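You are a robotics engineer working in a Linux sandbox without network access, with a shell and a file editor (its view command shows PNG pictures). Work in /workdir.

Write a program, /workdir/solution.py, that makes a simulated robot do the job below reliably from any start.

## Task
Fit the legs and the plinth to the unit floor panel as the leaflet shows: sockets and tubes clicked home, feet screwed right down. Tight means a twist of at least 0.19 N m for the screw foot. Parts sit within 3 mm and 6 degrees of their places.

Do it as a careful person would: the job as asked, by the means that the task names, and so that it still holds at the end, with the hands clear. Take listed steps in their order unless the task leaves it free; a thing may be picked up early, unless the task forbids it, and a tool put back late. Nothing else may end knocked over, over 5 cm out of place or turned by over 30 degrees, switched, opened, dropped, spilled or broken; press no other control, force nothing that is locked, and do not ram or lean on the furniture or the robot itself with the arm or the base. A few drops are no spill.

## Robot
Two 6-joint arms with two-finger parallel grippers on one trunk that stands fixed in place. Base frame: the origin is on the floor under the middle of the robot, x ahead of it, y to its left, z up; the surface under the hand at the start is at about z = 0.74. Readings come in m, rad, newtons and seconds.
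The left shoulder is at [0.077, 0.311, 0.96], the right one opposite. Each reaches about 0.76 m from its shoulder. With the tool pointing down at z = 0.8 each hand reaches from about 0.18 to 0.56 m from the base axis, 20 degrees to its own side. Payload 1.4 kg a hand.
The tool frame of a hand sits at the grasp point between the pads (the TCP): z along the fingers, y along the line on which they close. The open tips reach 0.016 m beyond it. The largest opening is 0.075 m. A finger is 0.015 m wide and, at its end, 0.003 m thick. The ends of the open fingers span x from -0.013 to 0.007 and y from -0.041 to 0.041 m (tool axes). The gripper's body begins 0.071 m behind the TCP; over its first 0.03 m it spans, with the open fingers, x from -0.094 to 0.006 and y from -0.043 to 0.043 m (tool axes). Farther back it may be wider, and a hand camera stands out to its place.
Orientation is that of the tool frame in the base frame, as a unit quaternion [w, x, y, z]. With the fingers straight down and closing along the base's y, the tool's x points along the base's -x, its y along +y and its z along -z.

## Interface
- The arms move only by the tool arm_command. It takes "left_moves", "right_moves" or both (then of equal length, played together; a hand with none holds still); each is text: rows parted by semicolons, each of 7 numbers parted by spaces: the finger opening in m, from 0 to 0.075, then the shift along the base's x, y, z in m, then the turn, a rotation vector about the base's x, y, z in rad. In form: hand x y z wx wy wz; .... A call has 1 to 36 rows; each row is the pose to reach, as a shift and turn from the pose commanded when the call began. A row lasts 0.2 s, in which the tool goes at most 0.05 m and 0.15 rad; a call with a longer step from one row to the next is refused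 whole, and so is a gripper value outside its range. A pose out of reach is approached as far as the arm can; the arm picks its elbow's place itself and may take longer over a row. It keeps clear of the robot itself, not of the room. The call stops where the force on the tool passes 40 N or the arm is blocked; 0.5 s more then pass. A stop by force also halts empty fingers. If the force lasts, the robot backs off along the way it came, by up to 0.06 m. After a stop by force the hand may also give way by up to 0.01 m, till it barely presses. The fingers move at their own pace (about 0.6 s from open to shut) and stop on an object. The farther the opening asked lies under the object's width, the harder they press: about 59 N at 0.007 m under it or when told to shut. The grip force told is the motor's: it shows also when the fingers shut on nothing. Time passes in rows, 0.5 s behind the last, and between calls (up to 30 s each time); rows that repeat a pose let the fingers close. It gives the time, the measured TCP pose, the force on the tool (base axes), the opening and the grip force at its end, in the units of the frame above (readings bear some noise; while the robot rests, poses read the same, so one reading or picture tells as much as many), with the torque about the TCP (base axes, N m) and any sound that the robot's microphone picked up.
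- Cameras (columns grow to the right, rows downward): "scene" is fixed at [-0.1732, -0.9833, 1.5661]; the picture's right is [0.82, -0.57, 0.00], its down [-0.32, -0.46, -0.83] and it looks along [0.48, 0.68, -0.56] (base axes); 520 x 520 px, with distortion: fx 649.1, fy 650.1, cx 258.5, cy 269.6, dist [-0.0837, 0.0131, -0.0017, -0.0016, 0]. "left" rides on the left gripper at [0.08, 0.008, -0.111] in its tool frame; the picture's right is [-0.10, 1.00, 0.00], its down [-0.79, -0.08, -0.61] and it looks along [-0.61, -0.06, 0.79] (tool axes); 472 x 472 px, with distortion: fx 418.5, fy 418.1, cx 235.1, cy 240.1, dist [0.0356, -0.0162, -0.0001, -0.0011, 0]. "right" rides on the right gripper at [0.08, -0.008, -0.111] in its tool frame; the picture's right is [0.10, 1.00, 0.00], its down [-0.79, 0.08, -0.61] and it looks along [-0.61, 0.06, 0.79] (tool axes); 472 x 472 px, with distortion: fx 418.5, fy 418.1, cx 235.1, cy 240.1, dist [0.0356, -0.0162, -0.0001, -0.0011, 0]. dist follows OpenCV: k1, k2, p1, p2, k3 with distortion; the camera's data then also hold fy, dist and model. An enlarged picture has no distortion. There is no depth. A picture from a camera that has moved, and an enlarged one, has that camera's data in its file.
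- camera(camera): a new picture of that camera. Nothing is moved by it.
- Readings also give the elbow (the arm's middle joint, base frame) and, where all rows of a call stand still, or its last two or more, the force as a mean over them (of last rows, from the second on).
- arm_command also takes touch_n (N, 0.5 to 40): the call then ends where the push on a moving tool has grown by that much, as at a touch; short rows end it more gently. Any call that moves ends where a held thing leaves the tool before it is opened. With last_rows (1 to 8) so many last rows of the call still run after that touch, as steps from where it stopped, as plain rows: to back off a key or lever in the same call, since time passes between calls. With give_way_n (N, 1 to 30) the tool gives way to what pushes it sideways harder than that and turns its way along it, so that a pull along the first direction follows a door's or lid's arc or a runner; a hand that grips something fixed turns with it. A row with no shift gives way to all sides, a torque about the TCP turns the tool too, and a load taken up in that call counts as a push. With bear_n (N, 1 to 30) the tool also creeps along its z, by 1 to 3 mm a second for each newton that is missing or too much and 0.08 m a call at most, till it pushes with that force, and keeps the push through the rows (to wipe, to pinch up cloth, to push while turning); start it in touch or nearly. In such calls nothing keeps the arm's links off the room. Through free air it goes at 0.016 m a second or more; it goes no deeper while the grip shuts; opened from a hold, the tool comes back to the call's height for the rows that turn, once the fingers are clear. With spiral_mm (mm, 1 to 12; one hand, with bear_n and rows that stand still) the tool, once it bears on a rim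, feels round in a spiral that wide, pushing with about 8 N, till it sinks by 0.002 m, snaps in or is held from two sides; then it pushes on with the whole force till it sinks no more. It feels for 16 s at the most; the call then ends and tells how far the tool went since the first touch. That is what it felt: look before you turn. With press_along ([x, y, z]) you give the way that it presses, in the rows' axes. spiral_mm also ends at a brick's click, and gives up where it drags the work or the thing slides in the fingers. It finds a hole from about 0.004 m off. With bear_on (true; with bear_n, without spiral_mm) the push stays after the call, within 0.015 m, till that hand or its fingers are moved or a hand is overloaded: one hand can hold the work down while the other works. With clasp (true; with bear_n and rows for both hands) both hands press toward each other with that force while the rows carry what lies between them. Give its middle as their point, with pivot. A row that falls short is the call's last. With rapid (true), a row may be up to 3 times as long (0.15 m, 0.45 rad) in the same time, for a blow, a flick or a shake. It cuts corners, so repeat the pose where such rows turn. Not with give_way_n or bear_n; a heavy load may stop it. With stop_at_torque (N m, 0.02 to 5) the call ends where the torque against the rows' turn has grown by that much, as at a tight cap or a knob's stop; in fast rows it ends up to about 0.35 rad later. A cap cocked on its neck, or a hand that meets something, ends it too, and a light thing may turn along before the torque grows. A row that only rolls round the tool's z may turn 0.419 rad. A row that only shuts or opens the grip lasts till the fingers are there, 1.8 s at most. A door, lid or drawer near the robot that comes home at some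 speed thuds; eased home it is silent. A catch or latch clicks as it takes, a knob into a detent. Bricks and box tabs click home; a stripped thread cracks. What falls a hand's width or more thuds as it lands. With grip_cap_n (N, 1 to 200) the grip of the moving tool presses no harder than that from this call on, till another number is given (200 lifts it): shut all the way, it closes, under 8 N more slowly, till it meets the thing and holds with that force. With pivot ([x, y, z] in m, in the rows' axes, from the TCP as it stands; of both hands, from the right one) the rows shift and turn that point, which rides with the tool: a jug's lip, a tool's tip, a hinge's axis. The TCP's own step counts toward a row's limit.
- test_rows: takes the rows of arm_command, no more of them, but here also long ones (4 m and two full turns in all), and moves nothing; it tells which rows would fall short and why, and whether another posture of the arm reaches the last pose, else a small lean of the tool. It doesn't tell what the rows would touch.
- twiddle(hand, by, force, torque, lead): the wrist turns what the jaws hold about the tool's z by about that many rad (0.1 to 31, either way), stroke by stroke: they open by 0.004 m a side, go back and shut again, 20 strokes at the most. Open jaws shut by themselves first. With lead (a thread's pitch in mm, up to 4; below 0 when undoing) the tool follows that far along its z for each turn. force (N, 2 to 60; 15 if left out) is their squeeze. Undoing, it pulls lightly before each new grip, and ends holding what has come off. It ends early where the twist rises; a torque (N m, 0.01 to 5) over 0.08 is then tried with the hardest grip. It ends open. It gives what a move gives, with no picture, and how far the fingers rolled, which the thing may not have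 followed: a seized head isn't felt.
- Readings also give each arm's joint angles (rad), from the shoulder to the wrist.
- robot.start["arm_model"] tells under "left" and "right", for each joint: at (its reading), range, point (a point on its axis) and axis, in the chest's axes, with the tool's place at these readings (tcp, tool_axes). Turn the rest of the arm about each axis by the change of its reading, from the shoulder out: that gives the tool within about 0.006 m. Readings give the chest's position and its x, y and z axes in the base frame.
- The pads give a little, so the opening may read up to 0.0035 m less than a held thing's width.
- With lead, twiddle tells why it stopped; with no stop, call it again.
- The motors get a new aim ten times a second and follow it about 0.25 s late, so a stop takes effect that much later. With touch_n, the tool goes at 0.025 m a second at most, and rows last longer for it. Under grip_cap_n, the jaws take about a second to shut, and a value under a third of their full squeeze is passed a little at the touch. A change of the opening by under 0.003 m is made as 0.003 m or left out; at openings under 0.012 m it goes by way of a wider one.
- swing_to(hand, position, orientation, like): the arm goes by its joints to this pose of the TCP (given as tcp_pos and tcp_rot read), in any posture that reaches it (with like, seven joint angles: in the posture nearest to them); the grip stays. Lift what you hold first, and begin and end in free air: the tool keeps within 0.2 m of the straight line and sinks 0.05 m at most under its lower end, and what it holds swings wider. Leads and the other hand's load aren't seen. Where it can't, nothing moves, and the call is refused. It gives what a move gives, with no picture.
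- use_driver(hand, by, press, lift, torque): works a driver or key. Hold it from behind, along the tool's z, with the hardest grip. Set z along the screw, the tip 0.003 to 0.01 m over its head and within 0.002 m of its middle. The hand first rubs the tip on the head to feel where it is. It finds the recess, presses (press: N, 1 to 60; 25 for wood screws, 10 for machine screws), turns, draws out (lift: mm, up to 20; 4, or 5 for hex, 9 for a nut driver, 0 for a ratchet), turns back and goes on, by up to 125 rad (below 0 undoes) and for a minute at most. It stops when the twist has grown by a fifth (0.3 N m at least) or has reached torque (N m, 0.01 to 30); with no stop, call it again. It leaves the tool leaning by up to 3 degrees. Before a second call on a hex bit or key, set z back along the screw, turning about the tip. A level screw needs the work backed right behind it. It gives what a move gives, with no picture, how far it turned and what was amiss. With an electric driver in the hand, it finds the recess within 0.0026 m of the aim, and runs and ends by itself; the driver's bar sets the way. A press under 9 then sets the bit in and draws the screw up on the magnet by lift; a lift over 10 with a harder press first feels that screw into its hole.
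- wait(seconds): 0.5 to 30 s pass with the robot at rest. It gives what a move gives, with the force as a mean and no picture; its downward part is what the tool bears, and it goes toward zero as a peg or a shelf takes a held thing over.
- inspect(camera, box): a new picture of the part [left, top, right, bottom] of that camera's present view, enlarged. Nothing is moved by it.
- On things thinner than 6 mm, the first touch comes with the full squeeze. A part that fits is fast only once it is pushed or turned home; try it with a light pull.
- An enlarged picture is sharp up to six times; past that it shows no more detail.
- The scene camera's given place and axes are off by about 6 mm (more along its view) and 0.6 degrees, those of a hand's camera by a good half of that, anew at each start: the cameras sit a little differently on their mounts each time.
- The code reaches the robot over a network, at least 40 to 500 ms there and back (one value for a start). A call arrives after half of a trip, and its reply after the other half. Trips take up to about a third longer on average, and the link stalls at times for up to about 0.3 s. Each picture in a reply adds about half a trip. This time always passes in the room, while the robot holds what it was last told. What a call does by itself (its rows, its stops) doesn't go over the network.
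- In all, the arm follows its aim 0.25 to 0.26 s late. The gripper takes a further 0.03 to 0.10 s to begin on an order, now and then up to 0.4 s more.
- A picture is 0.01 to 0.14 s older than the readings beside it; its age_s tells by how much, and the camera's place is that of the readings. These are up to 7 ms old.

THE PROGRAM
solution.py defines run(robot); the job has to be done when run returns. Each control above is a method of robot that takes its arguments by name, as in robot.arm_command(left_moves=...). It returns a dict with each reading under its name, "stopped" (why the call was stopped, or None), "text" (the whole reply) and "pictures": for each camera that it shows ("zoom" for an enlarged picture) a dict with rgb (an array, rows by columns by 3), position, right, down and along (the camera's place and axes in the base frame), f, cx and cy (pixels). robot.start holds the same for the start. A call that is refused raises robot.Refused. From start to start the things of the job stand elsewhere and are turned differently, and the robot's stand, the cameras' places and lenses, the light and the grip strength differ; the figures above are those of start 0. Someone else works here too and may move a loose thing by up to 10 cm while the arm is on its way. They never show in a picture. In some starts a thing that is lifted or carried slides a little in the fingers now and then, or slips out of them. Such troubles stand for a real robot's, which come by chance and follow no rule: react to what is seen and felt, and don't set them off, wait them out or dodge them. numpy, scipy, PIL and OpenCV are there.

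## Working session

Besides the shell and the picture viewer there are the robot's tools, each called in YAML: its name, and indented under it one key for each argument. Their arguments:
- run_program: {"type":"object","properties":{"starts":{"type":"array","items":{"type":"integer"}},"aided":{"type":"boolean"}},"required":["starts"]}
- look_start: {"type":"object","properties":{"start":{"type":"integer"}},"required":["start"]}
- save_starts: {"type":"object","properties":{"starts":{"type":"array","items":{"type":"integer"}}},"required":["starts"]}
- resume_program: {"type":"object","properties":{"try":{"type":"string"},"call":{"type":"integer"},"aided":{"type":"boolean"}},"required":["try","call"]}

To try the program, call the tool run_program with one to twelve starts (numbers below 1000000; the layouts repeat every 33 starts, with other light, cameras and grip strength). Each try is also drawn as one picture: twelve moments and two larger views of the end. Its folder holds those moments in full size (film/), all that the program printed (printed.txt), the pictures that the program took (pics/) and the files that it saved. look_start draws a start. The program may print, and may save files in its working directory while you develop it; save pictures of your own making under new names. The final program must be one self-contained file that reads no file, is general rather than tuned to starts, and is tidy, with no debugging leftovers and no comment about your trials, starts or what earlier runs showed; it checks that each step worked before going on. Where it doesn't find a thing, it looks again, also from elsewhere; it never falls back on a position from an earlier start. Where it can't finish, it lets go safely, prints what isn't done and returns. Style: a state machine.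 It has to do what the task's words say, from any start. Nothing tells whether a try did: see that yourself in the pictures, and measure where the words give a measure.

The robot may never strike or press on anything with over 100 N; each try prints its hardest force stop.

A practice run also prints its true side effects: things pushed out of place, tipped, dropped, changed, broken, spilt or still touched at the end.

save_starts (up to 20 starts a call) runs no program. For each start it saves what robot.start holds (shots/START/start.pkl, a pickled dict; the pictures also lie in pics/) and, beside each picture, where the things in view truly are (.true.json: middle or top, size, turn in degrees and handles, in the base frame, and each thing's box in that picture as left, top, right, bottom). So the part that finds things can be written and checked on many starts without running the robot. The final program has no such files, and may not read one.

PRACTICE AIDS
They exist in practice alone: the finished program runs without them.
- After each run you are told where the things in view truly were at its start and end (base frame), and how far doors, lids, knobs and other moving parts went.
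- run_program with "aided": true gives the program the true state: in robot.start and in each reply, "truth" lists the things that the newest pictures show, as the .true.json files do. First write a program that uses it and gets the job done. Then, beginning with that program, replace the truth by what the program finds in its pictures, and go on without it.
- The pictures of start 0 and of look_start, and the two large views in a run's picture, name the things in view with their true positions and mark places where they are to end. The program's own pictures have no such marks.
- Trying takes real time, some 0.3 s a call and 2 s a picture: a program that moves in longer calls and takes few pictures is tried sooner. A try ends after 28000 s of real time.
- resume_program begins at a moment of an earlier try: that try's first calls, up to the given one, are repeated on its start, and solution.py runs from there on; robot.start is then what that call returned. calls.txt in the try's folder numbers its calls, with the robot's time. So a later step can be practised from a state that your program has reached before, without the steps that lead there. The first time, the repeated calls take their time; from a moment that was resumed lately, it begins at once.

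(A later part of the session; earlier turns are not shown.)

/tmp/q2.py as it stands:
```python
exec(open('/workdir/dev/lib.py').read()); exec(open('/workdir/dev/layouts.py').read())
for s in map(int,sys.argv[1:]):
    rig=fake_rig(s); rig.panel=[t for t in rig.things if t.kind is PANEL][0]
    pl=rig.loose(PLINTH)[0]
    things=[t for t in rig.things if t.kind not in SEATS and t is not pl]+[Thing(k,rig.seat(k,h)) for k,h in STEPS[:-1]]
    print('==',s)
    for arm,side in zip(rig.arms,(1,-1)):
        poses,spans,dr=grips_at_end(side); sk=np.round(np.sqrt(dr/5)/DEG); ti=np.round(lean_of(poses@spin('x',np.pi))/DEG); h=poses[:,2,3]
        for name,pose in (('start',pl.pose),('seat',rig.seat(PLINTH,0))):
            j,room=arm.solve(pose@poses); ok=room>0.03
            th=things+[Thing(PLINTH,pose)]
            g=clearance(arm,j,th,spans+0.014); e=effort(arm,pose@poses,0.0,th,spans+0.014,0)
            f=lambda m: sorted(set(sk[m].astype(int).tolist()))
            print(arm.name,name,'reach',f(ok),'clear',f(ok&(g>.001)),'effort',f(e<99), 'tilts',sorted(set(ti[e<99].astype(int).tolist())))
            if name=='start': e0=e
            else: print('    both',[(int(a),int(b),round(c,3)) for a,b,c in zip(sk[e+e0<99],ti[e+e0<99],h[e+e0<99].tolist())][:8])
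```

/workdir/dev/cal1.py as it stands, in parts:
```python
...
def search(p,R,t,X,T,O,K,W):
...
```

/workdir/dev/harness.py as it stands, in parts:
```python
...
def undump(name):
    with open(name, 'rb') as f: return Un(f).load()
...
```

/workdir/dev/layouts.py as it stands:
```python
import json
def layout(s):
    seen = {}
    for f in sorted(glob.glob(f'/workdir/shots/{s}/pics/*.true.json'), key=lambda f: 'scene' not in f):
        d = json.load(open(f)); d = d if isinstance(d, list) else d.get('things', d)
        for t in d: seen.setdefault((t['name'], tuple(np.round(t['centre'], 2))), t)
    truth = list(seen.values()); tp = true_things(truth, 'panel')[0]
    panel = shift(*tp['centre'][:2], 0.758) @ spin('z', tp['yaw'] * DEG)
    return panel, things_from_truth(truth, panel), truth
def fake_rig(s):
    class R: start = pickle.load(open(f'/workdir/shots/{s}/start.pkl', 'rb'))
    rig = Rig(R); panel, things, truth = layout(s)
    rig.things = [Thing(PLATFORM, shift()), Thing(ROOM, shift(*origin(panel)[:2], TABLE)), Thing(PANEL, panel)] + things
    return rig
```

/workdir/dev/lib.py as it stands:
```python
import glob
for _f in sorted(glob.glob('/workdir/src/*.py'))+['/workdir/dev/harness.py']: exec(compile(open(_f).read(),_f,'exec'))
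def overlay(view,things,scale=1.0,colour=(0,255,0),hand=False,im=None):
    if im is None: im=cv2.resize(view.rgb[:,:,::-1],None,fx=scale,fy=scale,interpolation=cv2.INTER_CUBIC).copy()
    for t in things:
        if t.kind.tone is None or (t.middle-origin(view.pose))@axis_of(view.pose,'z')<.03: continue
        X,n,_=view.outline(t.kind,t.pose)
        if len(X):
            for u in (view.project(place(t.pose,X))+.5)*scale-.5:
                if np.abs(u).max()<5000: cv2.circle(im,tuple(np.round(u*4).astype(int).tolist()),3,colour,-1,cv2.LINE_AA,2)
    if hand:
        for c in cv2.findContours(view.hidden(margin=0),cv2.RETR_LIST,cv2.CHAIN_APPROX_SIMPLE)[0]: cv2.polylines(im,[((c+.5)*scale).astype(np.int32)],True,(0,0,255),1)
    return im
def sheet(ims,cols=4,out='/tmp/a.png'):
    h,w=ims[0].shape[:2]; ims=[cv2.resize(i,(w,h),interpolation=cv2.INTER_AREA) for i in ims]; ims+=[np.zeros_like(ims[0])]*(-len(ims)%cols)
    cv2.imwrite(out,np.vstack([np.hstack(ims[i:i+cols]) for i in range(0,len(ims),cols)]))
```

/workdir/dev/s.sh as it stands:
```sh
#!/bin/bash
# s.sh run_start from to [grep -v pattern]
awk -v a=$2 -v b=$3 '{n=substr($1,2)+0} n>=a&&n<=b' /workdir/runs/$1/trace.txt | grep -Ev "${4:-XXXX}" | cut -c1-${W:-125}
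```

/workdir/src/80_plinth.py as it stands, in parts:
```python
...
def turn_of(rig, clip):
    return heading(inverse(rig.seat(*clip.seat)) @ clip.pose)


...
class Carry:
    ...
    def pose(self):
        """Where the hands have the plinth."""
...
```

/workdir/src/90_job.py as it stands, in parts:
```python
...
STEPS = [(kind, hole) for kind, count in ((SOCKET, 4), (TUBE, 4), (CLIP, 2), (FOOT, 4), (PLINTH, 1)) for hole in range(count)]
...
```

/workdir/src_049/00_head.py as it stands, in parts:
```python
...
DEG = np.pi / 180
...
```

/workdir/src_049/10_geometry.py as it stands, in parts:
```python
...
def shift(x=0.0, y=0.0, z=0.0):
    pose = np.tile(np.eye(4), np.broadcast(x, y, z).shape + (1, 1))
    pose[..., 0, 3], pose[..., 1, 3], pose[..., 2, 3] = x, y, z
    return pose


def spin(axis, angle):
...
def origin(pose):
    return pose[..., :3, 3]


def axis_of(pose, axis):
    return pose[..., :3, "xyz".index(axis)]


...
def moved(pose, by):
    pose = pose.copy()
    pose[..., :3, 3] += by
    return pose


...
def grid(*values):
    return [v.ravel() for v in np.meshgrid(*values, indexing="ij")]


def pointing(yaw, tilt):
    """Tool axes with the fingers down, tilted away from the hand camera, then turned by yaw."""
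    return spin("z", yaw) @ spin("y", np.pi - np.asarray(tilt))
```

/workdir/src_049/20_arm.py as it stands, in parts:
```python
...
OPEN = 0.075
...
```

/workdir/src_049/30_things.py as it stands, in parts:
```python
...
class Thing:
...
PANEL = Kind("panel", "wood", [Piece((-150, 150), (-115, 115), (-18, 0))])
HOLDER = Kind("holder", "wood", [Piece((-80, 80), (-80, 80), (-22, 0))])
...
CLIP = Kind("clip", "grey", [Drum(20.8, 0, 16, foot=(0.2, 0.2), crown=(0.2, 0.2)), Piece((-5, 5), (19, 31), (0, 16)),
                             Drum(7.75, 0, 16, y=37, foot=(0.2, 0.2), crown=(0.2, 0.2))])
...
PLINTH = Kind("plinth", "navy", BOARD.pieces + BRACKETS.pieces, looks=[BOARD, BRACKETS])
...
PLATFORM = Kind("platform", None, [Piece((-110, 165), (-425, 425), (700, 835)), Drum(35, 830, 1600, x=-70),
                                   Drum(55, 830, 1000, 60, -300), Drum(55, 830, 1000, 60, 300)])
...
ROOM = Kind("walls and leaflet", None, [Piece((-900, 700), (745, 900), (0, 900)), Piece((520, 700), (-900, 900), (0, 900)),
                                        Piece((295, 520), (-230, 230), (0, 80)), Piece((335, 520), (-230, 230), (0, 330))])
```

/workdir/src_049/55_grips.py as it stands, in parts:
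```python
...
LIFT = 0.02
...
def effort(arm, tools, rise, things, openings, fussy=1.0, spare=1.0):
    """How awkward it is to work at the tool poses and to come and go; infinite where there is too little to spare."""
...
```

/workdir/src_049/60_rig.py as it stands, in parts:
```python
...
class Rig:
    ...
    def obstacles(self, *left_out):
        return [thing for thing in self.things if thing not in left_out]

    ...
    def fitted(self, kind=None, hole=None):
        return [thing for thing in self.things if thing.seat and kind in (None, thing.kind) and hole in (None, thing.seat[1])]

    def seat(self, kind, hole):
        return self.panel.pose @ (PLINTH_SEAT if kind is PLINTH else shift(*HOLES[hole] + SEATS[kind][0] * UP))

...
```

```bash
cd /workdir; W=175 dev/s.sh 049_start35 925 1290 'leg [01]|board|settle|carried|find_panel'
```

```text
[930 1946s]   peck 0 [0. 0.] [[-3.2, -1.2, -1.0], [-1.6, -1.3, -7.1]] [False  True]
[935 1954s]   peck 0 [0. 0.] [[-2.7, -0.6, -0.8], [-1.2, -1.7, -6.3]] [False  True]
[941 1963s]   peck 0 [0.5 0. ] [[-2.5, -3.6, 0.2], [-1.0, -3.5, -9.4]] [False  True]
[947 1973s]   peck 0 [0.5 0. ] [[-2.1, -0.6, 0.3], [-0.7, -3.2, -6.7]] [False  True]
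[953 1982s]   peck 0 [1. 0.] [[-1.7, -2.5, 0.8], [-0.2, -4.7, -3.1]] [False False]
[960 1990s]   eyes [ 0.5 -1.4 -2.4  0.   0. ] [1.9 0.6 0.9 5.  5. ] pins off [[4.9, 10.6, -1.2], [5.9, 0.5, 10.4]]
[961 1990s]   TRUE short navy plinth [-2.7  6.9 19. ] yaw 0 tilt 5 panel [0.487, 0.042] -96.0000
[966 2000s]   peck 0 [0.5 0.5] [[0.2, 0.4, -2.7], [1.6, -8.6, -13.3]] [False False]
[972 2010s]   peck 0 [ 1.5 -1. ] [[1.1, 0.7, -1.6], [2.3, -10.2, -12.2]] [False False]
[976 2014s]   eyes [ 2.2 -1.7 -4.3 -4.6 -6.5] [1.7 0.5 0.7 0.6 0.7] pins off [[0.8, 2.4, 6.9], [2.3, -1.8, 9.0]]
[977 2014s]   TRUE short navy plinth [-3.  -0.1 19. ] yaw 0 tilt 1 panel [0.487, 0.042] -96.0000
[982 2025s]   peck 0 [ 1.5 -2. ] [[-0.6, 1.3, -1.5], [0.6, -6.0, -7.4]] [False  True]
[988 2034s]   peck 0 [ 1.5 -2. ] [[0.2, 2.3, -1.4], [1.5, -2.5, -7.6]] [False  True]
[993 2042s]   peck 0 [ 1.5 -2. ] [[0.7, -0.4, -1.5], [2.1, -0.7, -6.7]] [False  True]
[998 2051s]   peck 0 [ 1.5 -2.5] [[1.2, -4.2, -11.1], [2.9, -1.4, -9.6]] [ True  True]
[1000 2051s]   TRULY dabbed [ 0.2 -1.8 -0. ] tilt 1 | clip0 z1 yaw -22 tilt 5 | clip1 z0 yaw 0 tilt 1
[1005 2060s]   stood [[-1.4, -4.2, -13.1], [0.2, -0.6, -15.4]]
[1011 2068s]   TRULY free [-0.7 -2.9 -0. ] tilt 0 | clip0 z0 yaw -25 tilt 0 | clip1 z0 yaw 1 tilt 0
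[1015 2079s]   pin 0 left [ 0.8 -9.4  0.3] [-0.4 -2.9 -1.5] 210 0.8700
[1016 2079s]   TRUE short navy plinth [-0.7 -2.9 -0. ] yaw 2 tilt 0 panel [0.487, 0.042] -96.0000
[1019 2084s]   pin 0 left [ 0.2 -5.5 -0. ] [-0.2 -0.4  0.2] 208 0.7900
[1020 2084s]   TRUE short navy plinth [-0.7 -2.9 -0. ] yaw 2 tilt 0 panel [0.487, 0.042] -96.0000
[1023 2089s]   pin 0 left [ 1.1 -1.4  0. ] [ 0.6  0.1 -0.4] 132 0.6800
[1024 2089s]   TRUE short navy plinth [-0.7 -2.9 -0. ] yaw 2 tilt 0 panel [0.487, 0.042] -96.0000
[1028 2098s]   pin 1 right [0.9 2.1 0. ] [-0.3 -0.6  0.3] 257 0.9000
[1029 2098s]   TRUE short navy plinth [-0.7 -2.9 -0. ] yaw 2 tilt 0 panel [0.487, 0.042] -96.0000
[1032 2103s]   clip 0 -26.4000 54.5000 6.5000 36.5000
[1036 2116s]   clip 0 -26.4000 75.5000 5.5000 36.0000
[1037 2116s]   TRUE plinth clip [ 0.1 -0.8  0. ] yaw -25 tilt 0 panel [0.487, 0.042] -96.0000
[1040 2121s]   clip 1 -0.3000 16.0000 16.0000 20.0000
[1041 2121s]   TRUE plinth clip [0.2 0.4 0. ] yaw 1 tilt 0 panel [0.487, 0.042] -96.0000
[1041 2121s] SETBACK check_plinth the plinth is not at its seat with its pins in the eyes 
[1111 2271s]   former [('plinth', np.float64(0.44))]
[1111 2271s] survey 20 0 missing [('plinth', 1)]
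[1114 2276s]   clip 0 -25.0000 45.0000 45.0000 21.0000
[1115 2276s]   TRUE plinth clip [ 0.3 -0.9  0. ] yaw -25 tilt 0 panel [0.487, 0.042] -96.0000
[1119 2287s]   clip 1 -0.9000 48.0000 48.0000 32.0000
[1120 2287s]   TRUE plinth clip [0.1 0.4 0. ] yaw 1 tilt 0 panel [0.487, 0.042] -96.0000
[1123 2297s]   relocate plinth [ 1.  1.  1. -0.  0.  2.] 110 0.9300
[1123 2297s] CARRY right x0.15 h0.070 t56 m0>0 blind0.0 | left x-0.15 h0.070 t56 m20>20 blind0.2 cost 3.1 z0.80 rest
[1135 2326s]   shut [(0.0158, 0.016, array([ 1., -1.,  2.,  5., 10.,  1.])), (0.0227, 0.0238, array([-0.,  1., -3.,  3.,  2., -0.]))]
[1136 2327s]   clasped [(0.0158, array([ 1., -1.,  2.,  5., 10.,  1.])), (0.0227, array([-0.,  1., -3.,  3.,  2., -0.]))]
[1138 2329s]   TRUE short navy plinth [ 0.  -1.2  1.1] yaw 2 tilt 0 panel [0.487, 0.042] -96.0000
[1143 2335s]   slid? [-3.  5. -1. -1. -6.  7.] 43 0.4100 near 44 0.4400
[1158 2365s]   clip 0 -16.2000 72.0000 72.0000 39.0000
[1159 2365s]   TRUE plinth clip [-0.  -0.8  0. ] yaw -16 tilt 0 panel [0.487, 0.042] -96.0000
[1162 2370s]   clip 1 -2.2000 59.0000 59.0000 6.0000
[1163 2370s]   TRUE plinth clip [-0.2  0.4  0. ] yaw -1 tilt 0 panel [0.487, 0.042] -96.0000
[1166 2380s]   relocate plinth [  0.  -2.  -0.   6. -23.  -7.] 178 0.9400
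[1166 2380s] CARRY right x0.15 h0.070 t56 m0>0 blind0.0 | left x-0.15 h0.069 t60 m20>20 blind0.2 cost 3.2 z0.80 rest
[1177 2408s]   shut [(0.0158, 0.016, array([ 1.,  1.,  6.,  6., -0.,  4.])), (0.0234, 0.0238, array([-0., -1., -1., -1.,  2.,  2.]))]
[1178 2409s]   clasped [(0.0158, array([1., 1., 6., 6., 1., 4.])), (0.0234, array([-0., -1., -1., -1.,  2.,  2.]))]
[1180 2410s]   TRUE short navy plinth [-1.1  1.  -0.3] yaw -1 tilt 1 panel [0.487, 0.042] -96.0000
[1184 2415s]   slid? [-15.   3. -27.  -1.   3.  91.] 47 0.4500 near 47 0.4300
[1194 2439s] SETBACK check_clips no place to look from 
[1252 2563s]   former [('plinth', np.float64(0.82))]
[1252 2563s] survey 20 0 missing [('plinth', 0)]
[1256 2576s]   clip 0 -16.4000 40.5000 35.5000 36.5000
[1257 2576s]   TRUE plinth clip [-0.1 -0.8  0. ] yaw -16 tilt 0 panel [0.487, 0.042] -96.0000
[1260 2581s]   clip 1 -3.2000 38.0000 38.0000 27.0000
[1261 2581s]   TRUE plinth clip [-0.3 -0.6  0. ] yaw -2 tilt 0 panel [0.487, 0.042] -96.0000
[1263 2587s]   relocate plinth [  4.  -5.  -0.  -3. -12.   2.] 106 0.9700
[1263 2587s] CARRY right x0.15 h0.067 t64 m5>5 blind0.0 | left x-0.15 h0.069 t60 m20>20 blind0.2 cost 3.2 z0.80 rest
[1274 2616s]   shut [(0.0176, 0.0178, array([-1.,  0., -5., -0., -0.,  2.])), (0.0227, 0.0238, array([-2.,  1., -5.,  0.,  9.,  3.]))]
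[1275 2617s]   clasped [(0.0176, array([-0.,  0., -5.,  0., -3.,  2.])), (0.0227, array([-2.,  1., -5.,  0.,  9.,  3.]))]
[1277 2619s]   TRUE short navy plinth [-2.5 -1.9  0.3] yaw 0 tilt 1 panel [0.487, 0.042] -96.0000
```

```bash
cd /workdir; W=165 dev/s.sh 049_start35 880 929 'leg [01]|board|settle|carried|find_panel|stroke|check'; echo ...; W=165 dev/s.sh 049_start35 1280 1560 'leg [01]|board|settle|carried|find_panel|TRUE plinth clip|clasped|shut'
```

```text
[893 1894s]   shut [(0.0216, 0.0238, array([ -4.,  -3., -11.,   5., -14.,   1.])), (0.0274, 0.026, array([-1.,  3., -3., -4.,  3., -1.]))]
[894 1895s]   clasped [(0.0216, array([ -6.,  -3., -15.,   3.,  -1.,   3.])), (0.027, array([-1.,  2., -4., -5.,  4., -4.]))]
[896 1896s]   TRUE short navy plinth [-6.3 -5.2  2.2] yaw 3 tilt 0 panel [0.489, 0.044] -95.0000
[914 1922s]   eyes [ 0.7 -1.1 -1.6 -4.2 -3.2] [1.8 0.7 0.9 0.6 1.3] pins off [[-2.8, 16.8, 17.7], [-1.3, 24.0, 23.9]]
[915 1922s]   TRUE short navy plinth [-3.9 17.7 34. ] yaw 2 tilt 2 panel [0.489, 0.044] -95.0000
[918 1926s]   eyes [-0.4  0.3 -3.4 -5.7  0.1] [1.7 0.5 0.7 0.5 0.6] pins off [[1.1, 1.7, 8.5], [2.7, 5.0, 2.3]]
[919 1926s]   TRUE short navy plinth [ 0.5  2.1 19. ] yaw 0 tilt 1 panel [0.489, 0.044] -95.0000
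[924 1936s]   peck 0 [0. 0.] [[-3.6, 2.1, -1.0], [-2.3, -1.0, -11.7]] [False  True]
...
[1299 2658s]   clip 0 -19.9000 48.0000 48.0000 33.0000
[1303 2665s]   clip 1 -5.1000 65.0000 65.0000 36.0000
[1307 2674s]   relocate plinth [  4.   0.   0.  -4. -19.  -9.] 158 0.9800
[1307 2674s]   TURN CLIP 0 right 20 tilt 55 19.7676
[1314 2694s]   reach [  4.    4.7  12.9  18.  -19.3   2.1]
[1321 2704s]   reach [  2.1   2.9  10.6  15.6 -14.5   1. ]
[1328 2714s]   reach [  3.3   2.6   9.1  14.4 -13.4  -0.7]
[1329 2716s] SETBACK turn_clip something is in the right hand's way 
[1369 2790s]   former [('plinth', np.float64(0.65))]
[1369 2790s] survey 17 0 missing [('plinth', 1)]
[1373 2800s]   clip 0 -19.9000 59.0000 59.0000 37.0000
[1377 2807s]   clip 1 -4.1000 58.0000 58.0000 35.0000
[1380 2813s]   relocate plinth [  4.  -3.   1.  -1.   5. -16.] 90 0.9000
[1380 2813s]   TURN CLIP 0 right 20 tilt 55 19.7695
[1388 2830s]   reach [ 2.5  2.3  5.6  8.6 -9.1 -1.6]
[1393 2837s]   reach [-1.3 -1.   0.6 -6.8  7.7 -0.6]
[1400 2850s]   clip 0 -16.7000 68.0000 68.0000 31.0000
[1404 2856s]   clip 1 -4.8000 53.0000 49.0000 32.0000
[1408 2866s]   relocate plinth [-1.  4.  0.  4. -7.  9.] 148 0.9900
[1408 2866s]   TURN CLIP 0 right 17 tilt 55 19.7547
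[1417 2890s]   reach [ 0.9  1.8  3.1  3.7 -4.5  3.5]
[1424 2903s]   clip 0 19.1000 7.5000 4.5000 24.5000
[1428 2916s]   clip 0 -8.6000 30.5000 9.5000 23.0000
[1433 2928s]   clip 1 -4.9000 72.0000 72.0000 29.0000
[1436 2934s]   relocate plinth [ -0.  -2.   1.   1.   2. -10.] 139 0.9700
[1436 2934s] CARRY right x0.15 h0.070 t56 m0>0 blind0.0 | left x-0.15 h0.069 t60 m20>20 blind0.2 cost 3.2 z0.80 final
[1450 2967s]   TRUE short navy plinth [ 2.1 -2.1 -2.3] yaw 0 tilt 1 panel [0.49, 0.045] -97.0000
[1460 2979s]   eyes [-0.  -3.5  0.4 -1.2  0.1] [1.7 0.5 0.7 0.6 0.7] pins off [[-5.3, 14.7, 12.5], [-3.0, 14.2, 14.2]]
[1461 2979s]   TRUE short navy plinth [ 3.8 12.9 28. ] yaw 1 tilt 0 panel [0.49, 0.045] -97.0000
[1467 2986s]   eyes [-0.4 -2.7 -1.2 -2.   0.4] [1.7 0.5 0.7 0.5 0.7] pins off [[1.6, 2.1, 8.5], [4.0, 0.8, 6.4]]
[1468 2986s]   TRUE short navy plinth [ 9.4  0.5 21. ] yaw 0 tilt 0 panel [0.49, 0.045] -97.0000
[1473 2996s]   peck 0 [0. 0.] [[2.3, 0.1, -8.4], [4.7, -0.8, -5.2]] [ True False]
[1479 3005s]   peck 1 [0. 0.] [[-3.2, 0.3, -11.7], [-0.8, -0.5, -14.1]] [ True  True]
[1481 3005s]   TRULY dabbed [ 4.7 -2.   1. ] tilt 0 | clip0 z1 yaw -9 tilt 4 | clip1 z0 yaw -7 tilt 0
[1486 3015s]   stood [[-5.8, 1.0, -12.8], [-3.4, -0.8, -15.9]]
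[1492 3023s]   TRULY free [ 2.6 -1.3 -0. ] tilt 0 | clip0 z0 yaw -5 tilt 0 | clip1 z0 yaw -6 tilt 0
[1496 3032s]   pin 0 left [ 1.8 -1.5  0. ] [ 0.1 -0.2 -0.2] 192 0.7100
[1497 3032s]   TRUE short navy plinth [ 2.6 -1.3 -0. ] yaw 0 tilt 0 panel [0.49, 0.045] -97.0000
[1501 3042s]   pin 1 right [ 4.3 -0.1 -0. ] [ 0.3 -0.2 -0.1] 230 0.8800
[1502 3042s]   TRUE short navy plinth [ 2.6 -1.3 -0. ] yaw 0 tilt 0 panel [0.49, 0.045] -97.0000
[1505 3048s]   clip 0 -6.3000 34.0000 34.0000 34.0000
[1510 3061s]   clip 1 -5.0000 17.0000 17.0000 41.0000
[1511 3061s]   STRAIGHT right x0.15 h0.074 t44 m5>5 blind0.0 cost 1.0 z0.76 rest
[1523 3090s]   pin 0 left [ 3.  -1.5  0. ] [-0.2 -1.3 -1. ] 227 0.8600
[1524 3090s]   TRUE short navy plinth [ 2.6 -1.3 -0. ] yaw 0 tilt 0 panel [0.49, 0.045] -97.0000
[1527 3093s]   pin 0 left [-0.7  1.1 -0. ] [ 0.1 -0.8 -1.5] 234 0.8300
[1528 3093s]   TRUE short navy plinth [-0.7  0.3 -0. ] yaw -1 tilt 0 panel [0.49, 0.045] -97.0000
[1533 3099s]   TRULY nudged [-0.5 -0.7 -0. ] tilt 0 | clip0 z0 yaw 1 tilt 0 | clip1 z0 yaw -1 tilt 0
[1537 3108s]   pin 0 left [-1.3  1.5  0. ] [-0.1 -0.7 -1.1] 281 0.8300
[1538 3108s]   TRUE short navy plinth [-0.5 -0.7 -0. ] yaw -1 tilt 0 panel [0.49, 0.045] -97.0000
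[1542 3118s]   pin 1 right [-0.7 -0.1  0. ] [-0.3 -1.  -1. ] 252 0.9300
[1543 3118s]   TRUE short navy plinth [-0.5 -0.7 -0. ] yaw -1 tilt 0 panel [0.49, 0.045] -97.0000
[1546 3124s]   clip 0 -0.9000 32.0000 32.0000 26.0000
[1551 3136s]   clip 1 -0.4000 16.0000 9.0000 34.0000
[1553 3143s] END [] 3 setbacks
[1553 3143s] cpu 200.3238
```

```bash
cd /workdir; cat > /tmp/p1.py <<'E'
import re,glob,numpy as np
for f in sorted(glob.glob('runs/04[369]*/trace.txt')):
    out=[]
    for l in open(f):
        m=re.search(r'peck (\d) \[(.*?)\] (\[\[.*\]\]) \[(.*)\]',l)
        if m:
            k=int(m.group(1)); aim=np.array(m.group(2).split(),float); mis=np.array(eval(m.group(3))); s=''.join(w[0] for w in m.group(4).split())
            d=mis[k,:2]-aim; out.append(f'{k}({d[0]:.0f},{d[1]:.0f}){s}')
        elif 'SETBACK' in l and out: out.append('|SB|')
        elif 'STRAIGHT' in l: out.append('|N|')
    print(f[5:16],' '.join(out)[:230])
E
python3 /tmp/p1.py; cat src/72_fitting.py | sed -n 1,45p
```

```text
043_start41 
046_start69 0(0,-3)TT |N|
046_start70 0(1,-4)TT |SB| 0(1,0)TT
046_start74 0(0,-2)TT |N|
046_start78 0(-3,-1)TT |N| |SB| 0(-1,-1)TT |SB| 0(-3,-0)TT |N|
046_start81 0(-1,-2)TT
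046_start85 
046_start89 0(-1,-2)TT |N|
046_start91 0(-3,-0)TF 1(0,-0)TT
046_start92 0(0,-2)TT |N|
046_start93 0(-10,2)FF 0(-2,-1)TT |SB| |SB| 0(-5,3)FF 0(0,-0)TT |SB| |SB| |SB| |SB| |SB|
046_start95 0(-1,1)TT |N|
046_start98 0(0,-1)TT |N|
049_start33 0(0,-2)TT
049_start34 0(-1,-1)TT
049_start35 0(-4,2)FT 0(-3,-1)FT 0(-3,-1)FT 0(-3,-4)FT 0(-3,-1)FT 0(-3,-2)FF 0(-0,-0)FF 0(-0,2)FF 0(-2,3)FT 0(-1,4)FT 0(-1,2)FT 0(-0,-2)TT |SB| |SB| |SB| 0(2,0)TF 1(-1,-0)TT |N|
049_start38 
049_start39 0(0,-1)TT |SB| |SB| |SB| |SB| 0(1,4)FT 0(0,0)FF 0(-1,2)FT 0(0,3)FT 0(1,3)FF 0(2,3)FF 0(-1,2)FF 0(-1,0)TT |N|
049_start40 0(1,2)FT 0(-2,0)TT |N|
049_start42 0(-1,0)TT |N|
049_start43 0(0,-0)TT |N| |N|
049_start44 
049_start46 0(-1,-1)TT
049_start47 0(2,-0)TT
049_start57 
# ---------------------------------------------------------------- seating a part

CUP = Kind("socket in the panel", "black", SOCKET.pieces[1:])
POST = Kind("socket with its tube", "black", CUP.pieces + [Drum(16, 20, 104.8)])


class Search:
    """Where to try for a hole, given the places at which a pin did not go in."""

    def __init__(self, spread, capture=0.0016):
        self.spread, self.capture, self.misses = spread, capture, []

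    def best(self, expected=(0, 0), doubt=0.0):
        off = np.stack(np.meshgrid(*[np.arange(-26, 27) * 0.0005] * 2, indexing="ij"), -1)
        odds = np.exp(-0.5 * np.sum(off * (off @ np.linalg.inv(doubt + np.eye(2) * self.spread ** 2)), -1)) + 0.01
        for miss in self.misses:
            odds *= 1 - 0.8 * np.exp(-(norm(expected + off - miss) / self.capture) ** 4)
        return expected + off.reshape(-1, 2)[np.argmax(cv2.GaussianBlur(odds, (0, 0), 2))]


class Fitting:
    """Brings a hand's load into its seat, while the other hand's camera watches from the side.

    mouth: where the holding arm's readings have the load's tip as it enters the seat. doubt: the covariance of that.
    """

    def __init__(self, rig, arm, hole, tool):
        self.rig, self.arm, self.hole, self.part, self.watcher = rig, arm, hole, arm.load, None
        self.kind, self.depth, self.clicks_before = arm.load.kind, SEATS[arm.load.kind][1], rig.clicks
        self.end = shift(z=self.kind.corners[:, 2].min())
        self.turn = inverse(rig.seat(self.kind, hole)) @ tool @ self.part.pose
        self.mouth, self.doubt = self.modelled_mouth(), np.diag([0.005, 0.005, 0.002]) ** 2

    def modelled_mouth(self):
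        return origin(self.rig.seat(self.kind, self.hole) @ self.end) + self.depth * UP

    @property
    def tip(self):
        return origin(self.arm.tool @ self.part.pose @ self.end)

    @property
    def sunk(self):
        return self.mouth[2] - self.tip[2]

    @property
```

```bash
cd /workdir; W=160 dev/s.sh 049_start39 790 1000 'leg [01]|board|settle|carried|find_panel|stroke|check \[|clasped|former'; grep -E "TURN|SETBACK|reach" runs/049_start39/trace.txt | tail -22 | cut -c1-110
```

```text
[794 1730s]   TRUE screw foot [-0.4 -1.2  0.2] yaw 5 tilt 0 panel [0.436, 0.006] -98.0000
[797 1735s]   clip 0 0.8000 54.5000 54.5000 21.5000
[798 1735s]   TRUE plinth clip [0.8 0.1 0. ] yaw 0 tilt 0 panel [0.436, 0.006] -98.0000
[801 1742s]   clip 1 -0.7000 62.0000 62.0000 13.0000
[802 1742s]   TRUE plinth clip [ 0.8 -1.7  0. ] yaw -1 tilt 0 panel [0.436, 0.006] -98.0000
[805 1753s]   relocate plinth [ 2.  2.  0. -0. -4. -8.] 191 0.9100
[805 1753s] CARRY right x0.15 h0.069 t60 m10>10 blind0.0 | left x-0.15 h0.076 t68 m25>25 blind0.2 cost 3.6 z0.80 final
[815 1780s]   shut [(0.02, 0.0197, array([  4.,   0.,   7.,  10., -13.,  -3.])), (0.0244, 0.026, array([ 1.,  0.,  0.,  3., -4., -6.]))]
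[818 1783s]   TRUE short navy plinth [ 5.   2.2 -0. ] yaw 1 tilt 0 panel [0.436, 0.006] -98.0000
[828 1799s]   slid? [ -7.   0. -13. -12.   2.  71.] 91 0.4300 near 87 0.5400
[831 1802s]   slid? [ 12.   1.  -0. -10.  -3. -77.] 127 0.7300 near 82 0.5100
[831 1802s]   eyes [-0.2  8.8 -2.3 -5.4 -0.5] [1.7 0.6 1.1 0.5 0.9] pins off [[0.0, 12.7, 17.7], [-1.1, 18.8, 14.8]]
[832 1802s]   TRUE short navy plinth [ 2.1 12.  31. ] yaw 0 tilt 1 panel [0.436, 0.006] -98.0000
[836 1808s]   eyes [-0.1  4.8 -1.5 -5.  -0.3] [1.7 0.5 0.7 0.5 0.7] pins off [[0.4, 2.7, 4.8], [-0.9, 0.8, 4.4]]
[837 1808s]   TRUE short navy plinth [ 3. -2. 20.] yaw -2 tilt 1 panel [0.436, 0.006] -98.0000
[842 1818s]   peck 0 [0. 0.] [[0.5, -1.1, -14.1], [-0.8, -3.7, -15.8]] [ True  True]
[844 1818s]   TRULY dabbed [ 2.5 -5.1 -0. ] tilt 0 | clip0 z1 yaw -1 tilt 5 | clip1 z0 yaw -29 tilt 0
[849 1827s]   stood [[-0.6, 0.4, -14.4], [-2.0, -3.4, -16.0]]
[855 1835s]   TRULY free [ 2.3 -4.1 -0. ] tilt 0 | clip0 z0 yaw -3 tilt 0 | clip1 z0 yaw -30 tilt 0
[859 1846s]   pin 0 left [ 1.3 -1.5  0. ] [ 0.1 -0.6 -1.6] 202 0.8600
[860 1846s]   TRUE short navy plinth [ 2.3 -4.1 -0. ] yaw -2 tilt 0 panel [0.436, 0.006] -98.0000
[863 1852s]   pin 1 left [ 2.4 -8.4  0.1] [ 0.3 -1.2 -0.8] 228 0.8800
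[864 1852s]   TRUE short navy plinth [ 2.3 -4.1 -0. ] yaw -2 tilt 0 panel [0.436, 0.006] -98.0000
[868 1863s]   pin 1 right [ 1.5 -6.5 -0. ] [ 0.3 -1.  -0.5] 169 0.6400
[869 1863s]   TRUE short navy plinth [ 2.3 -4.1 -0. ] yaw -2 tilt 0 panel [0.436, 0.006] -98.0000
[872 1868s]   pin 1 right [ 2.  -5.3  0.1] [ 0.3 -0.3 -1.2] 220 0.8300
[873 1868s]   TRUE short navy plinth [ 2.3 -4.1 -0. ] yaw -2 tilt 0 panel [0.436, 0.006] -98.0000
[873 1868s] SETBACK check_plinth the plinth is not at its seat 
[922 1965s] survey 17 0 missing [('plinth', 1)]
[925 1970s]   clip 0 -1.6000 23.0000 23.0000 40.0000
[926 1970s]   TRUE plinth clip [ 0.4 -0.9  0. ] yaw -3 tilt 0 panel [0.436, 0.006] -98.0000
[929 1976s]   clip 1 65.4000 11.0000 1.0000 24.0000
[933 1988s]   clip 1 -28.5000 46.0000 4.0000 16.0000
[934 1988s]   TRUE plinth clip [ 1.6 -2.3  0. ] yaw -30 tilt 0 panel [0.436, 0.006] -98.0000
[937 1999s]   relocate plinth [ 2.  0.  0.  1. -7.  6.] 121 0.9700
[937 1999s] CARRY right x0.15 h0.109 t44 m0>0 blind0.0 | left x-0.15 h0.076 t40 m10>10 blind0.0 cost 2.3 z0.80 rest
[949 2029s]   shut [(0.0161, 0.016, array([ 0.,  1., -0.,  3., -1.,  4.])), (0.0194, 0.0197, array([ 0.,  1.,  1., -2.,  1.,  6.]))]
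[952 2032s]   TRUE short navy plinth [ 4.6 -0.1 -1.3] yaw -2 tilt 1 panel [0.436, 0.006] -98.0000
[971 2068s]   clip 0 -4.6000 32.0000 32.0000 21.0000
[972 2068s]   TRUE plinth clip [-0.3  0.1  0. ] yaw -4 tilt 0 panel [0.436, 0.006] -98.0000
[975 2074s]   clip 1 -33.4000 58.0000 58.0000 16.0000
[976 2074s]   TRUE plinth clip [-0.3 -2.   0. ] yaw -32 tilt 0 panel [0.436, 0.006] -98.0000
[979 2084s]   relocate plinth [  1.   2.   0.   5.  -8. -16.] 107 0.9900
[979 2084s]   TURN CLIP 1 left 17 tilt 55 19.7993
[988 2107s]   reach [  7.5  -7.7  18.8 -41.4 -49.2  -4.7]
[997 2120s]   reach [  7.9  -8.5  17.5 -43.1 -49.2  -2.2]
[1006 2133s] SETBACK turn_clip something is in the left hand's way 
[1125 2409s]   TURN CLIP 1 left 20 tilt 55 19.5909
[1132 2429s]   reach [  9.1  -6.1  17.5 -33.8 -47.8  -6.4]
[1138 2438s]   reach [  8.9  -6.8  17.8 -37.8 -42.7  -0.1]
[1144 2446s]   reach [  7.1  -7.   16.6 -38.5 -44.2  -4.9]
[1145 2448s] SETBACK turn_clip something is in the left hand's way 
[1210 2595s]   TURN CLIP 1 left 20 tilt 55 19.5954
[1214 2610s]   reach [ -0.6  -1.4   1.2 -10.2   1.1  -3.7]
[1230 2645s]   TURN CLIP 1 left 20 tilt 60 18.0533
[1234 2660s]   reach [-1.8  0.8 -0.2 -2.4  1.2 -1.6]
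[1251 2699s]   TURN CLIP 1 left 20 tilt 60 18.3939
[1257 2715s]   reach [-1.  -0.6 -0.6  1.7  0.  -2.1]
[1274 2753s]   TURN CLIP 0 right 20 tilt 55 19.5840
[1281 2774s]   reach [ 0.8  1.7  7.9 10.7 -9.9  1.1]
[1288 2784s]   reach [ 1.3  1.8  8.6  9.1 -9.9 -0. ]
[1294 2793s]   reach [  1.5   2.2   7.1  10.3 -10.3   0.5]
[1295 2794s] SETBACK turn_clip something is in the right hand's way 
[1527 3272s]   TURN CLIP 0 right 21 tilt 55 19.5891
[1534 3292s]   reach [  1.8   1.8   6.9   9.8 -13.8  -2.6]
[1540 3300s]   reach [-0.4 -0.   3.7  3.  -4.6  2. ]
[1555 3333s]   TURN CLIP 0 right 15 tilt 55 19.5700
[1563 3354s]   reach [-1.2 -1.3  0.9 -1.2  0.  -0. ]
```

```bash
cd /workdir; cat > /tmp/q1.py <<'E'
exec(open('/workdir/dev/lib.py').read()); exec(open('/workdir/dev/layouts.py').read())
def built(s, parked):
    rig=fake_rig(s); rig.panel=rig.things[2]
    rig.things=[t for t in rig.things if t.kind in (PLATFORM,ROOM,PANEL,HOLDER) or (t.kind is PLINTH and not parked)]
    for kind,hole in STEPS[:-1]:
        t=Thing(kind,rig.seat(kind,hole)); t.seat=(kind,hole); t.home=True; rig.things.append(t)
    return rig
yaws,tilts,rolls=grid(np.arange(-90,91,10)*DEG,np.arange(0,71,10)*DEG,np.arange(-90,91,30)*DEG)
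POKES=pointing(yaws,tilts)@spin('z',rolls)@shift(0.003,0,-0.016)
def plan(rig,clip,most):
    turn=turn_of(rig,clip); sign=-np.sign(turn); by=sign*min(abs(turn),most*DEG); costs=np.zeros((2,len(POKES)))
    for angle in np.linspace(-sign*40*DEG,by-sign*20*DEG,4):
        at=clip.pose@spin('z',angle)@shift(0,0.034,0.003); tools=moved(POKES,origin(at))
        against=np.maximum(axis_of(tools,'z')@axis_of(at,'x')*sign,0)
        things=rig.obstacles(clip)+[Thing(CLIP,clip.pose@spin('z',angle+sign*40*DEG))]
        for k,arm in enumerate(rig.arms):
            ok=np.isfinite(costs[k]); costs[k,ok]+=(effort(arm,tools[ok],LIFT,things,0.0,0.3,0.5)+8*against[ok]**2)/4
    h,b=np.unravel_index(costs.argmin(),costs.shape)
    return f"{costs.min():.1f}{'rl'[h]}({yaws[b]/DEG:.0f},{tilts[b]/DEG:.0f},{rolls[b]/DEG:.0f})" if costs.min()<np.inf else '--'
for s in (2,6,11,0,12,27,15):
  for hole in (0,1):
    out=[]
    for parked,turn in ((1,-25),(1,25),(0,-100),(0,100),(0,170)):
        rig=built(s,parked); clip=rig.fitted(CLIP,hole)[0]; clip.pose=clip.pose@spin('z',turn*DEG)
        if parked: rig.things.append(Thing(PLINTH,rig.seat(PLINTH,0)@shift(np.copysign(0.028,turn))))
        out.append(plan(rig,clip,60))
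    print(s,origin(rig.panel.pose)[:2],hole,*out)
E
time python3 /tmp/q1.py
```

```text
2 [0.495 0.05 ] 0 -- 0.8l(-70,60,0) 0.6r(40,50,30) 0.6l(-40,50,-30) --
2 [0.495 0.05 ] 1 0.7r(80,60,0) -- 0.5r(50,60,0) 0.5l(-40,50,-30) 2.2r(40,70,90)
6 [0.456 0.017] 0 -- 0.7l(-80,60,0) 0.6r(40,50,30) 0.5l(-50,60,0) --
6 [0.456 0.017] 1 0.7r(80,60,0) -- 0.5r(50,60,0) 0.5l(-40,50,-30) 2.4r(40,70,90)
11 [ 0.407 -0.161] 0 -- 0.6l(-80,60,0) 0.5r(40,50,30) 0.5l(-50,60,0) --
11 [ 0.407 -0.161] 1 0.9r(70,60,0) 2.9l(-40,60,-30) 0.6r(40,50,30) 0.7l(-50,50,-30) 2.3r(40,70,90)
0 [ 0.501 -0.015] 0 2.9r(40,60,30) 0.7l(-70,60,0) 0.5r(50,50,30) 0.5l(-40,50,-30) --
0 [ 0.501 -0.015] 1 0.7r(80,60,0) -- 0.6r(50,60,0) 0.5l(-40,50,-30) 2.1r(40,70,90)
12 [ 0.463 -0.045] 0 -- 0.8l(-30,50,30) -- 0.5r(40,50,-30) --
12 [ 0.463 -0.045] 1 -- 1.6l(0,40,90) -- 0.5r(40,50,-30) --
27 [0.455 0.058] 0 -- 1.0l(-30,40,30) -- 0.5r(40,50,-30) --
27 [0.455 0.058] 1 -- 1.8l(0,40,90) -- 0.6r(40,50,-30) --
15 [ 0.495 -0.1  ] 0 -- 0.9l(-70,50,-30) 0.5r(40,50,30) 0.5l(-40,50,-30) --
15 [ 0.495 -0.1  ] 1 0.8r(70,60,0) -- 0.6r(40,50,30) 0.6r(-40,50,-30) 2.2r(40,70,90)
real	0m41.262s
user	1m9.375s
sys	0m0.813s
```

```bash
cd /workdir; python3 - <<'E'
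s=open('/tmp/q1.py').read()
s=s.replace("yaws,tilts,rolls=grid(np.arange(-90,91,10)*DEG,np.arange(0,71,10)*DEG,np.arange(-90,91,30)*DEG)","yaws,tilts,rolls,sides=grid(np.arange(-100,101,10)*DEG,np.arange(-10,61,10)*DEG,np.arange(-60,61,30)*DEG,(-1,1))")
s=s.replace("shift(0.003,0,-0.016)","shift(0.003,sides*0.039,-0.016)").replace("things,0.0,0.3,0.5","things,OPEN,0.3,0.5").replace("{rolls[b]/DEG:.0f})","{rolls[b]/DEG:.0f},{sides[b]})")
open('/tmp/q2.py','w').write(s)
E
time python3 /tmp/q2.py
```

```text
2 [0.495 0.05 ] 0 -- 0.7l(-70,60,0,1) -- 0.4l(-30,40,-30,1) 2.2l(-30,50,-30,1)
2 [0.495 0.05 ] 1 0.6r(80,60,0,1) -- 0.4r(40,40,30,-1) 2.1l(-50,20,-60,1) 0.8r(50,60,0,-1)
6 [0.456 0.017] 0 -- 0.6l(-60,40,-30,1) 2.1r(50,20,60,-1) 0.4l(-40,40,-30,1) 2.2l(-30,50,-30,1)
6 [0.456 0.017] 1 0.6r(80,60,0,1) -- 0.4r(40,40,30,-1) 2.0l(-50,20,-60,1) 0.8r(50,60,0,-1)
11 [ 0.407 -0.161] 0 -- 0.5l(-80,60,0,-1) 1.8r(-90,-10,0,-1) 0.4l(-40,40,-30,1) 2.3l(-30,50,-30,1)
11 [ 0.407 -0.161] 1 0.7r(60,40,30,-1) -- 0.4r(30,40,30,-1) 1.3r(100,-10,0,-1) 1.0r(50,60,0,-1)
0 [ 0.501 -0.015] 0 -- 0.6l(-70,60,0,1) 2.2r(40,20,60,-1) 0.3l(-30,40,-30,1) 2.1l(-30,50,-30,1)
0 [ 0.501 -0.015] 1 0.6r(80,60,0,1) -- 0.4r(30,40,30,-1) 2.2l(-20,30,-30,1) 0.8r(50,60,0,-1)
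12 [ 0.463 -0.045] 0 -- 0.4l(-30,50,0,1) 1.2r(-30,-10,-30,-1) 0.4r(40,40,-30,1) 2.1r(50,50,-30,1)
12 [ 0.463 -0.045] 1 -- -- -- 2.1r(40,20,-60,1) --
27 [0.455 0.058] 0 -- 0.7l(-40,50,0,1) 1.1l(-10,-10,0,1) 0.4r(50,40,-30,1) 2.3r(50,50,-30,1)
27 [0.455 0.058] 1 -- -- -- 2.1l(-20,50,0,1) --
15 [ 0.495 -0.1  ] 0 -- 0.7l(-90,50,0,-1) 2.0r(50,20,60,-1) 0.5l(-50,50,0,1) 2.9l(-50,50,0,1)
15 [ 0.495 -0.1  ] 1 0.7r(60,40,30,-1) -- 0.4r(30,40,30,-1) 2.1r(-40,20,-60,1) 0.9r(50,60,0,-1)
real	0m55.928s
user	1m30.348s
sys	0m1.211s
```

```bash
cd /workdir; cat dev/see.py; ls runs/049_start39/v_083* runs/049_start35/v_09[167]*; python3 - <<'E'
exec(open('/workdir/dev/lib.py').read())
fs=glob.glob('runs/049_start39/v_083[56]_board*')+glob.glob('runs/049_start35/v_097[56]_board*')
fs.sort(); ims=[]
for f in fs:
    v,t=undump(f); ims.append(overlay(v,t,1.4))
sheet(ims,2)
E
```

```text
# see.py cols size files... : crops of kept views around the first thing
exec(open('/workdir/dev/lib.py').read())
cols=int(sys.argv[1]); size=float(sys.argv[2]); ims=[]
for f in sys.argv[3:]:
    v,things=undump(f); im=overlay(v,things,2,hand=True)
    if size:
        p=things[0].middle; c=v.project(p[None])[0]; h=size/2*v.focal/norm(p-origin(v.pose)); im=cv2.warpAffine(im,np.float32([[100/h,0,200-200*c[0]/h],[0,100/h,200-200*c[1]/h]]),(400,400))
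    else: im=cv2.resize(im,(472,472),interpolation=cv2.INTER_AREA)
    cv2.putText(im,f.split('runs/')[-1][:-4],(2,14),0,.45,(0,0,255)); ims.append(im)
sheet(ims,cols)
runs/049_start35/v_0913_boardl.pkl
runs/049_start35/v_0914_boardr.pkl
runs/049_start35/v_0914_leg0.pkl
runs/049_start35/v_0914_leg1.pkl
runs/049_start35/v_0917_boardl.pkl
runs/049_start35/v_0918_boardr.pkl
runs/049_start35/v_0918_leg0.pkl
runs/049_start35/v_0918_leg1.pkl
runs/049_start35/v_0960_boardr.pkl
runs/049_start35/v_0960_leg0.pkl
runs/049_start35/v_0960_leg1.pkl
runs/049_start35/v_0975_boardl.pkl
runs/049_start35/v_0976_boardr.pkl
runs/049_start35/v_0976_leg0.pkl
runs/049_start35/v_0976_leg1.pkl
runs/049_start39/v_0830_boardl.pkl
runs/049_start39/v_0831_boardr.pkl
runs/049_start39/v_0831_leg0.pkl
runs/049_start39/v_0831_leg1.pkl
runs/049_start39/v_0835_boardl.pkl
runs/049_start39/v_0836_boardr.pkl
runs/049_start39/v_0836_leg0.pkl
runs/049_start39/v_0836_leg1.pkl
```

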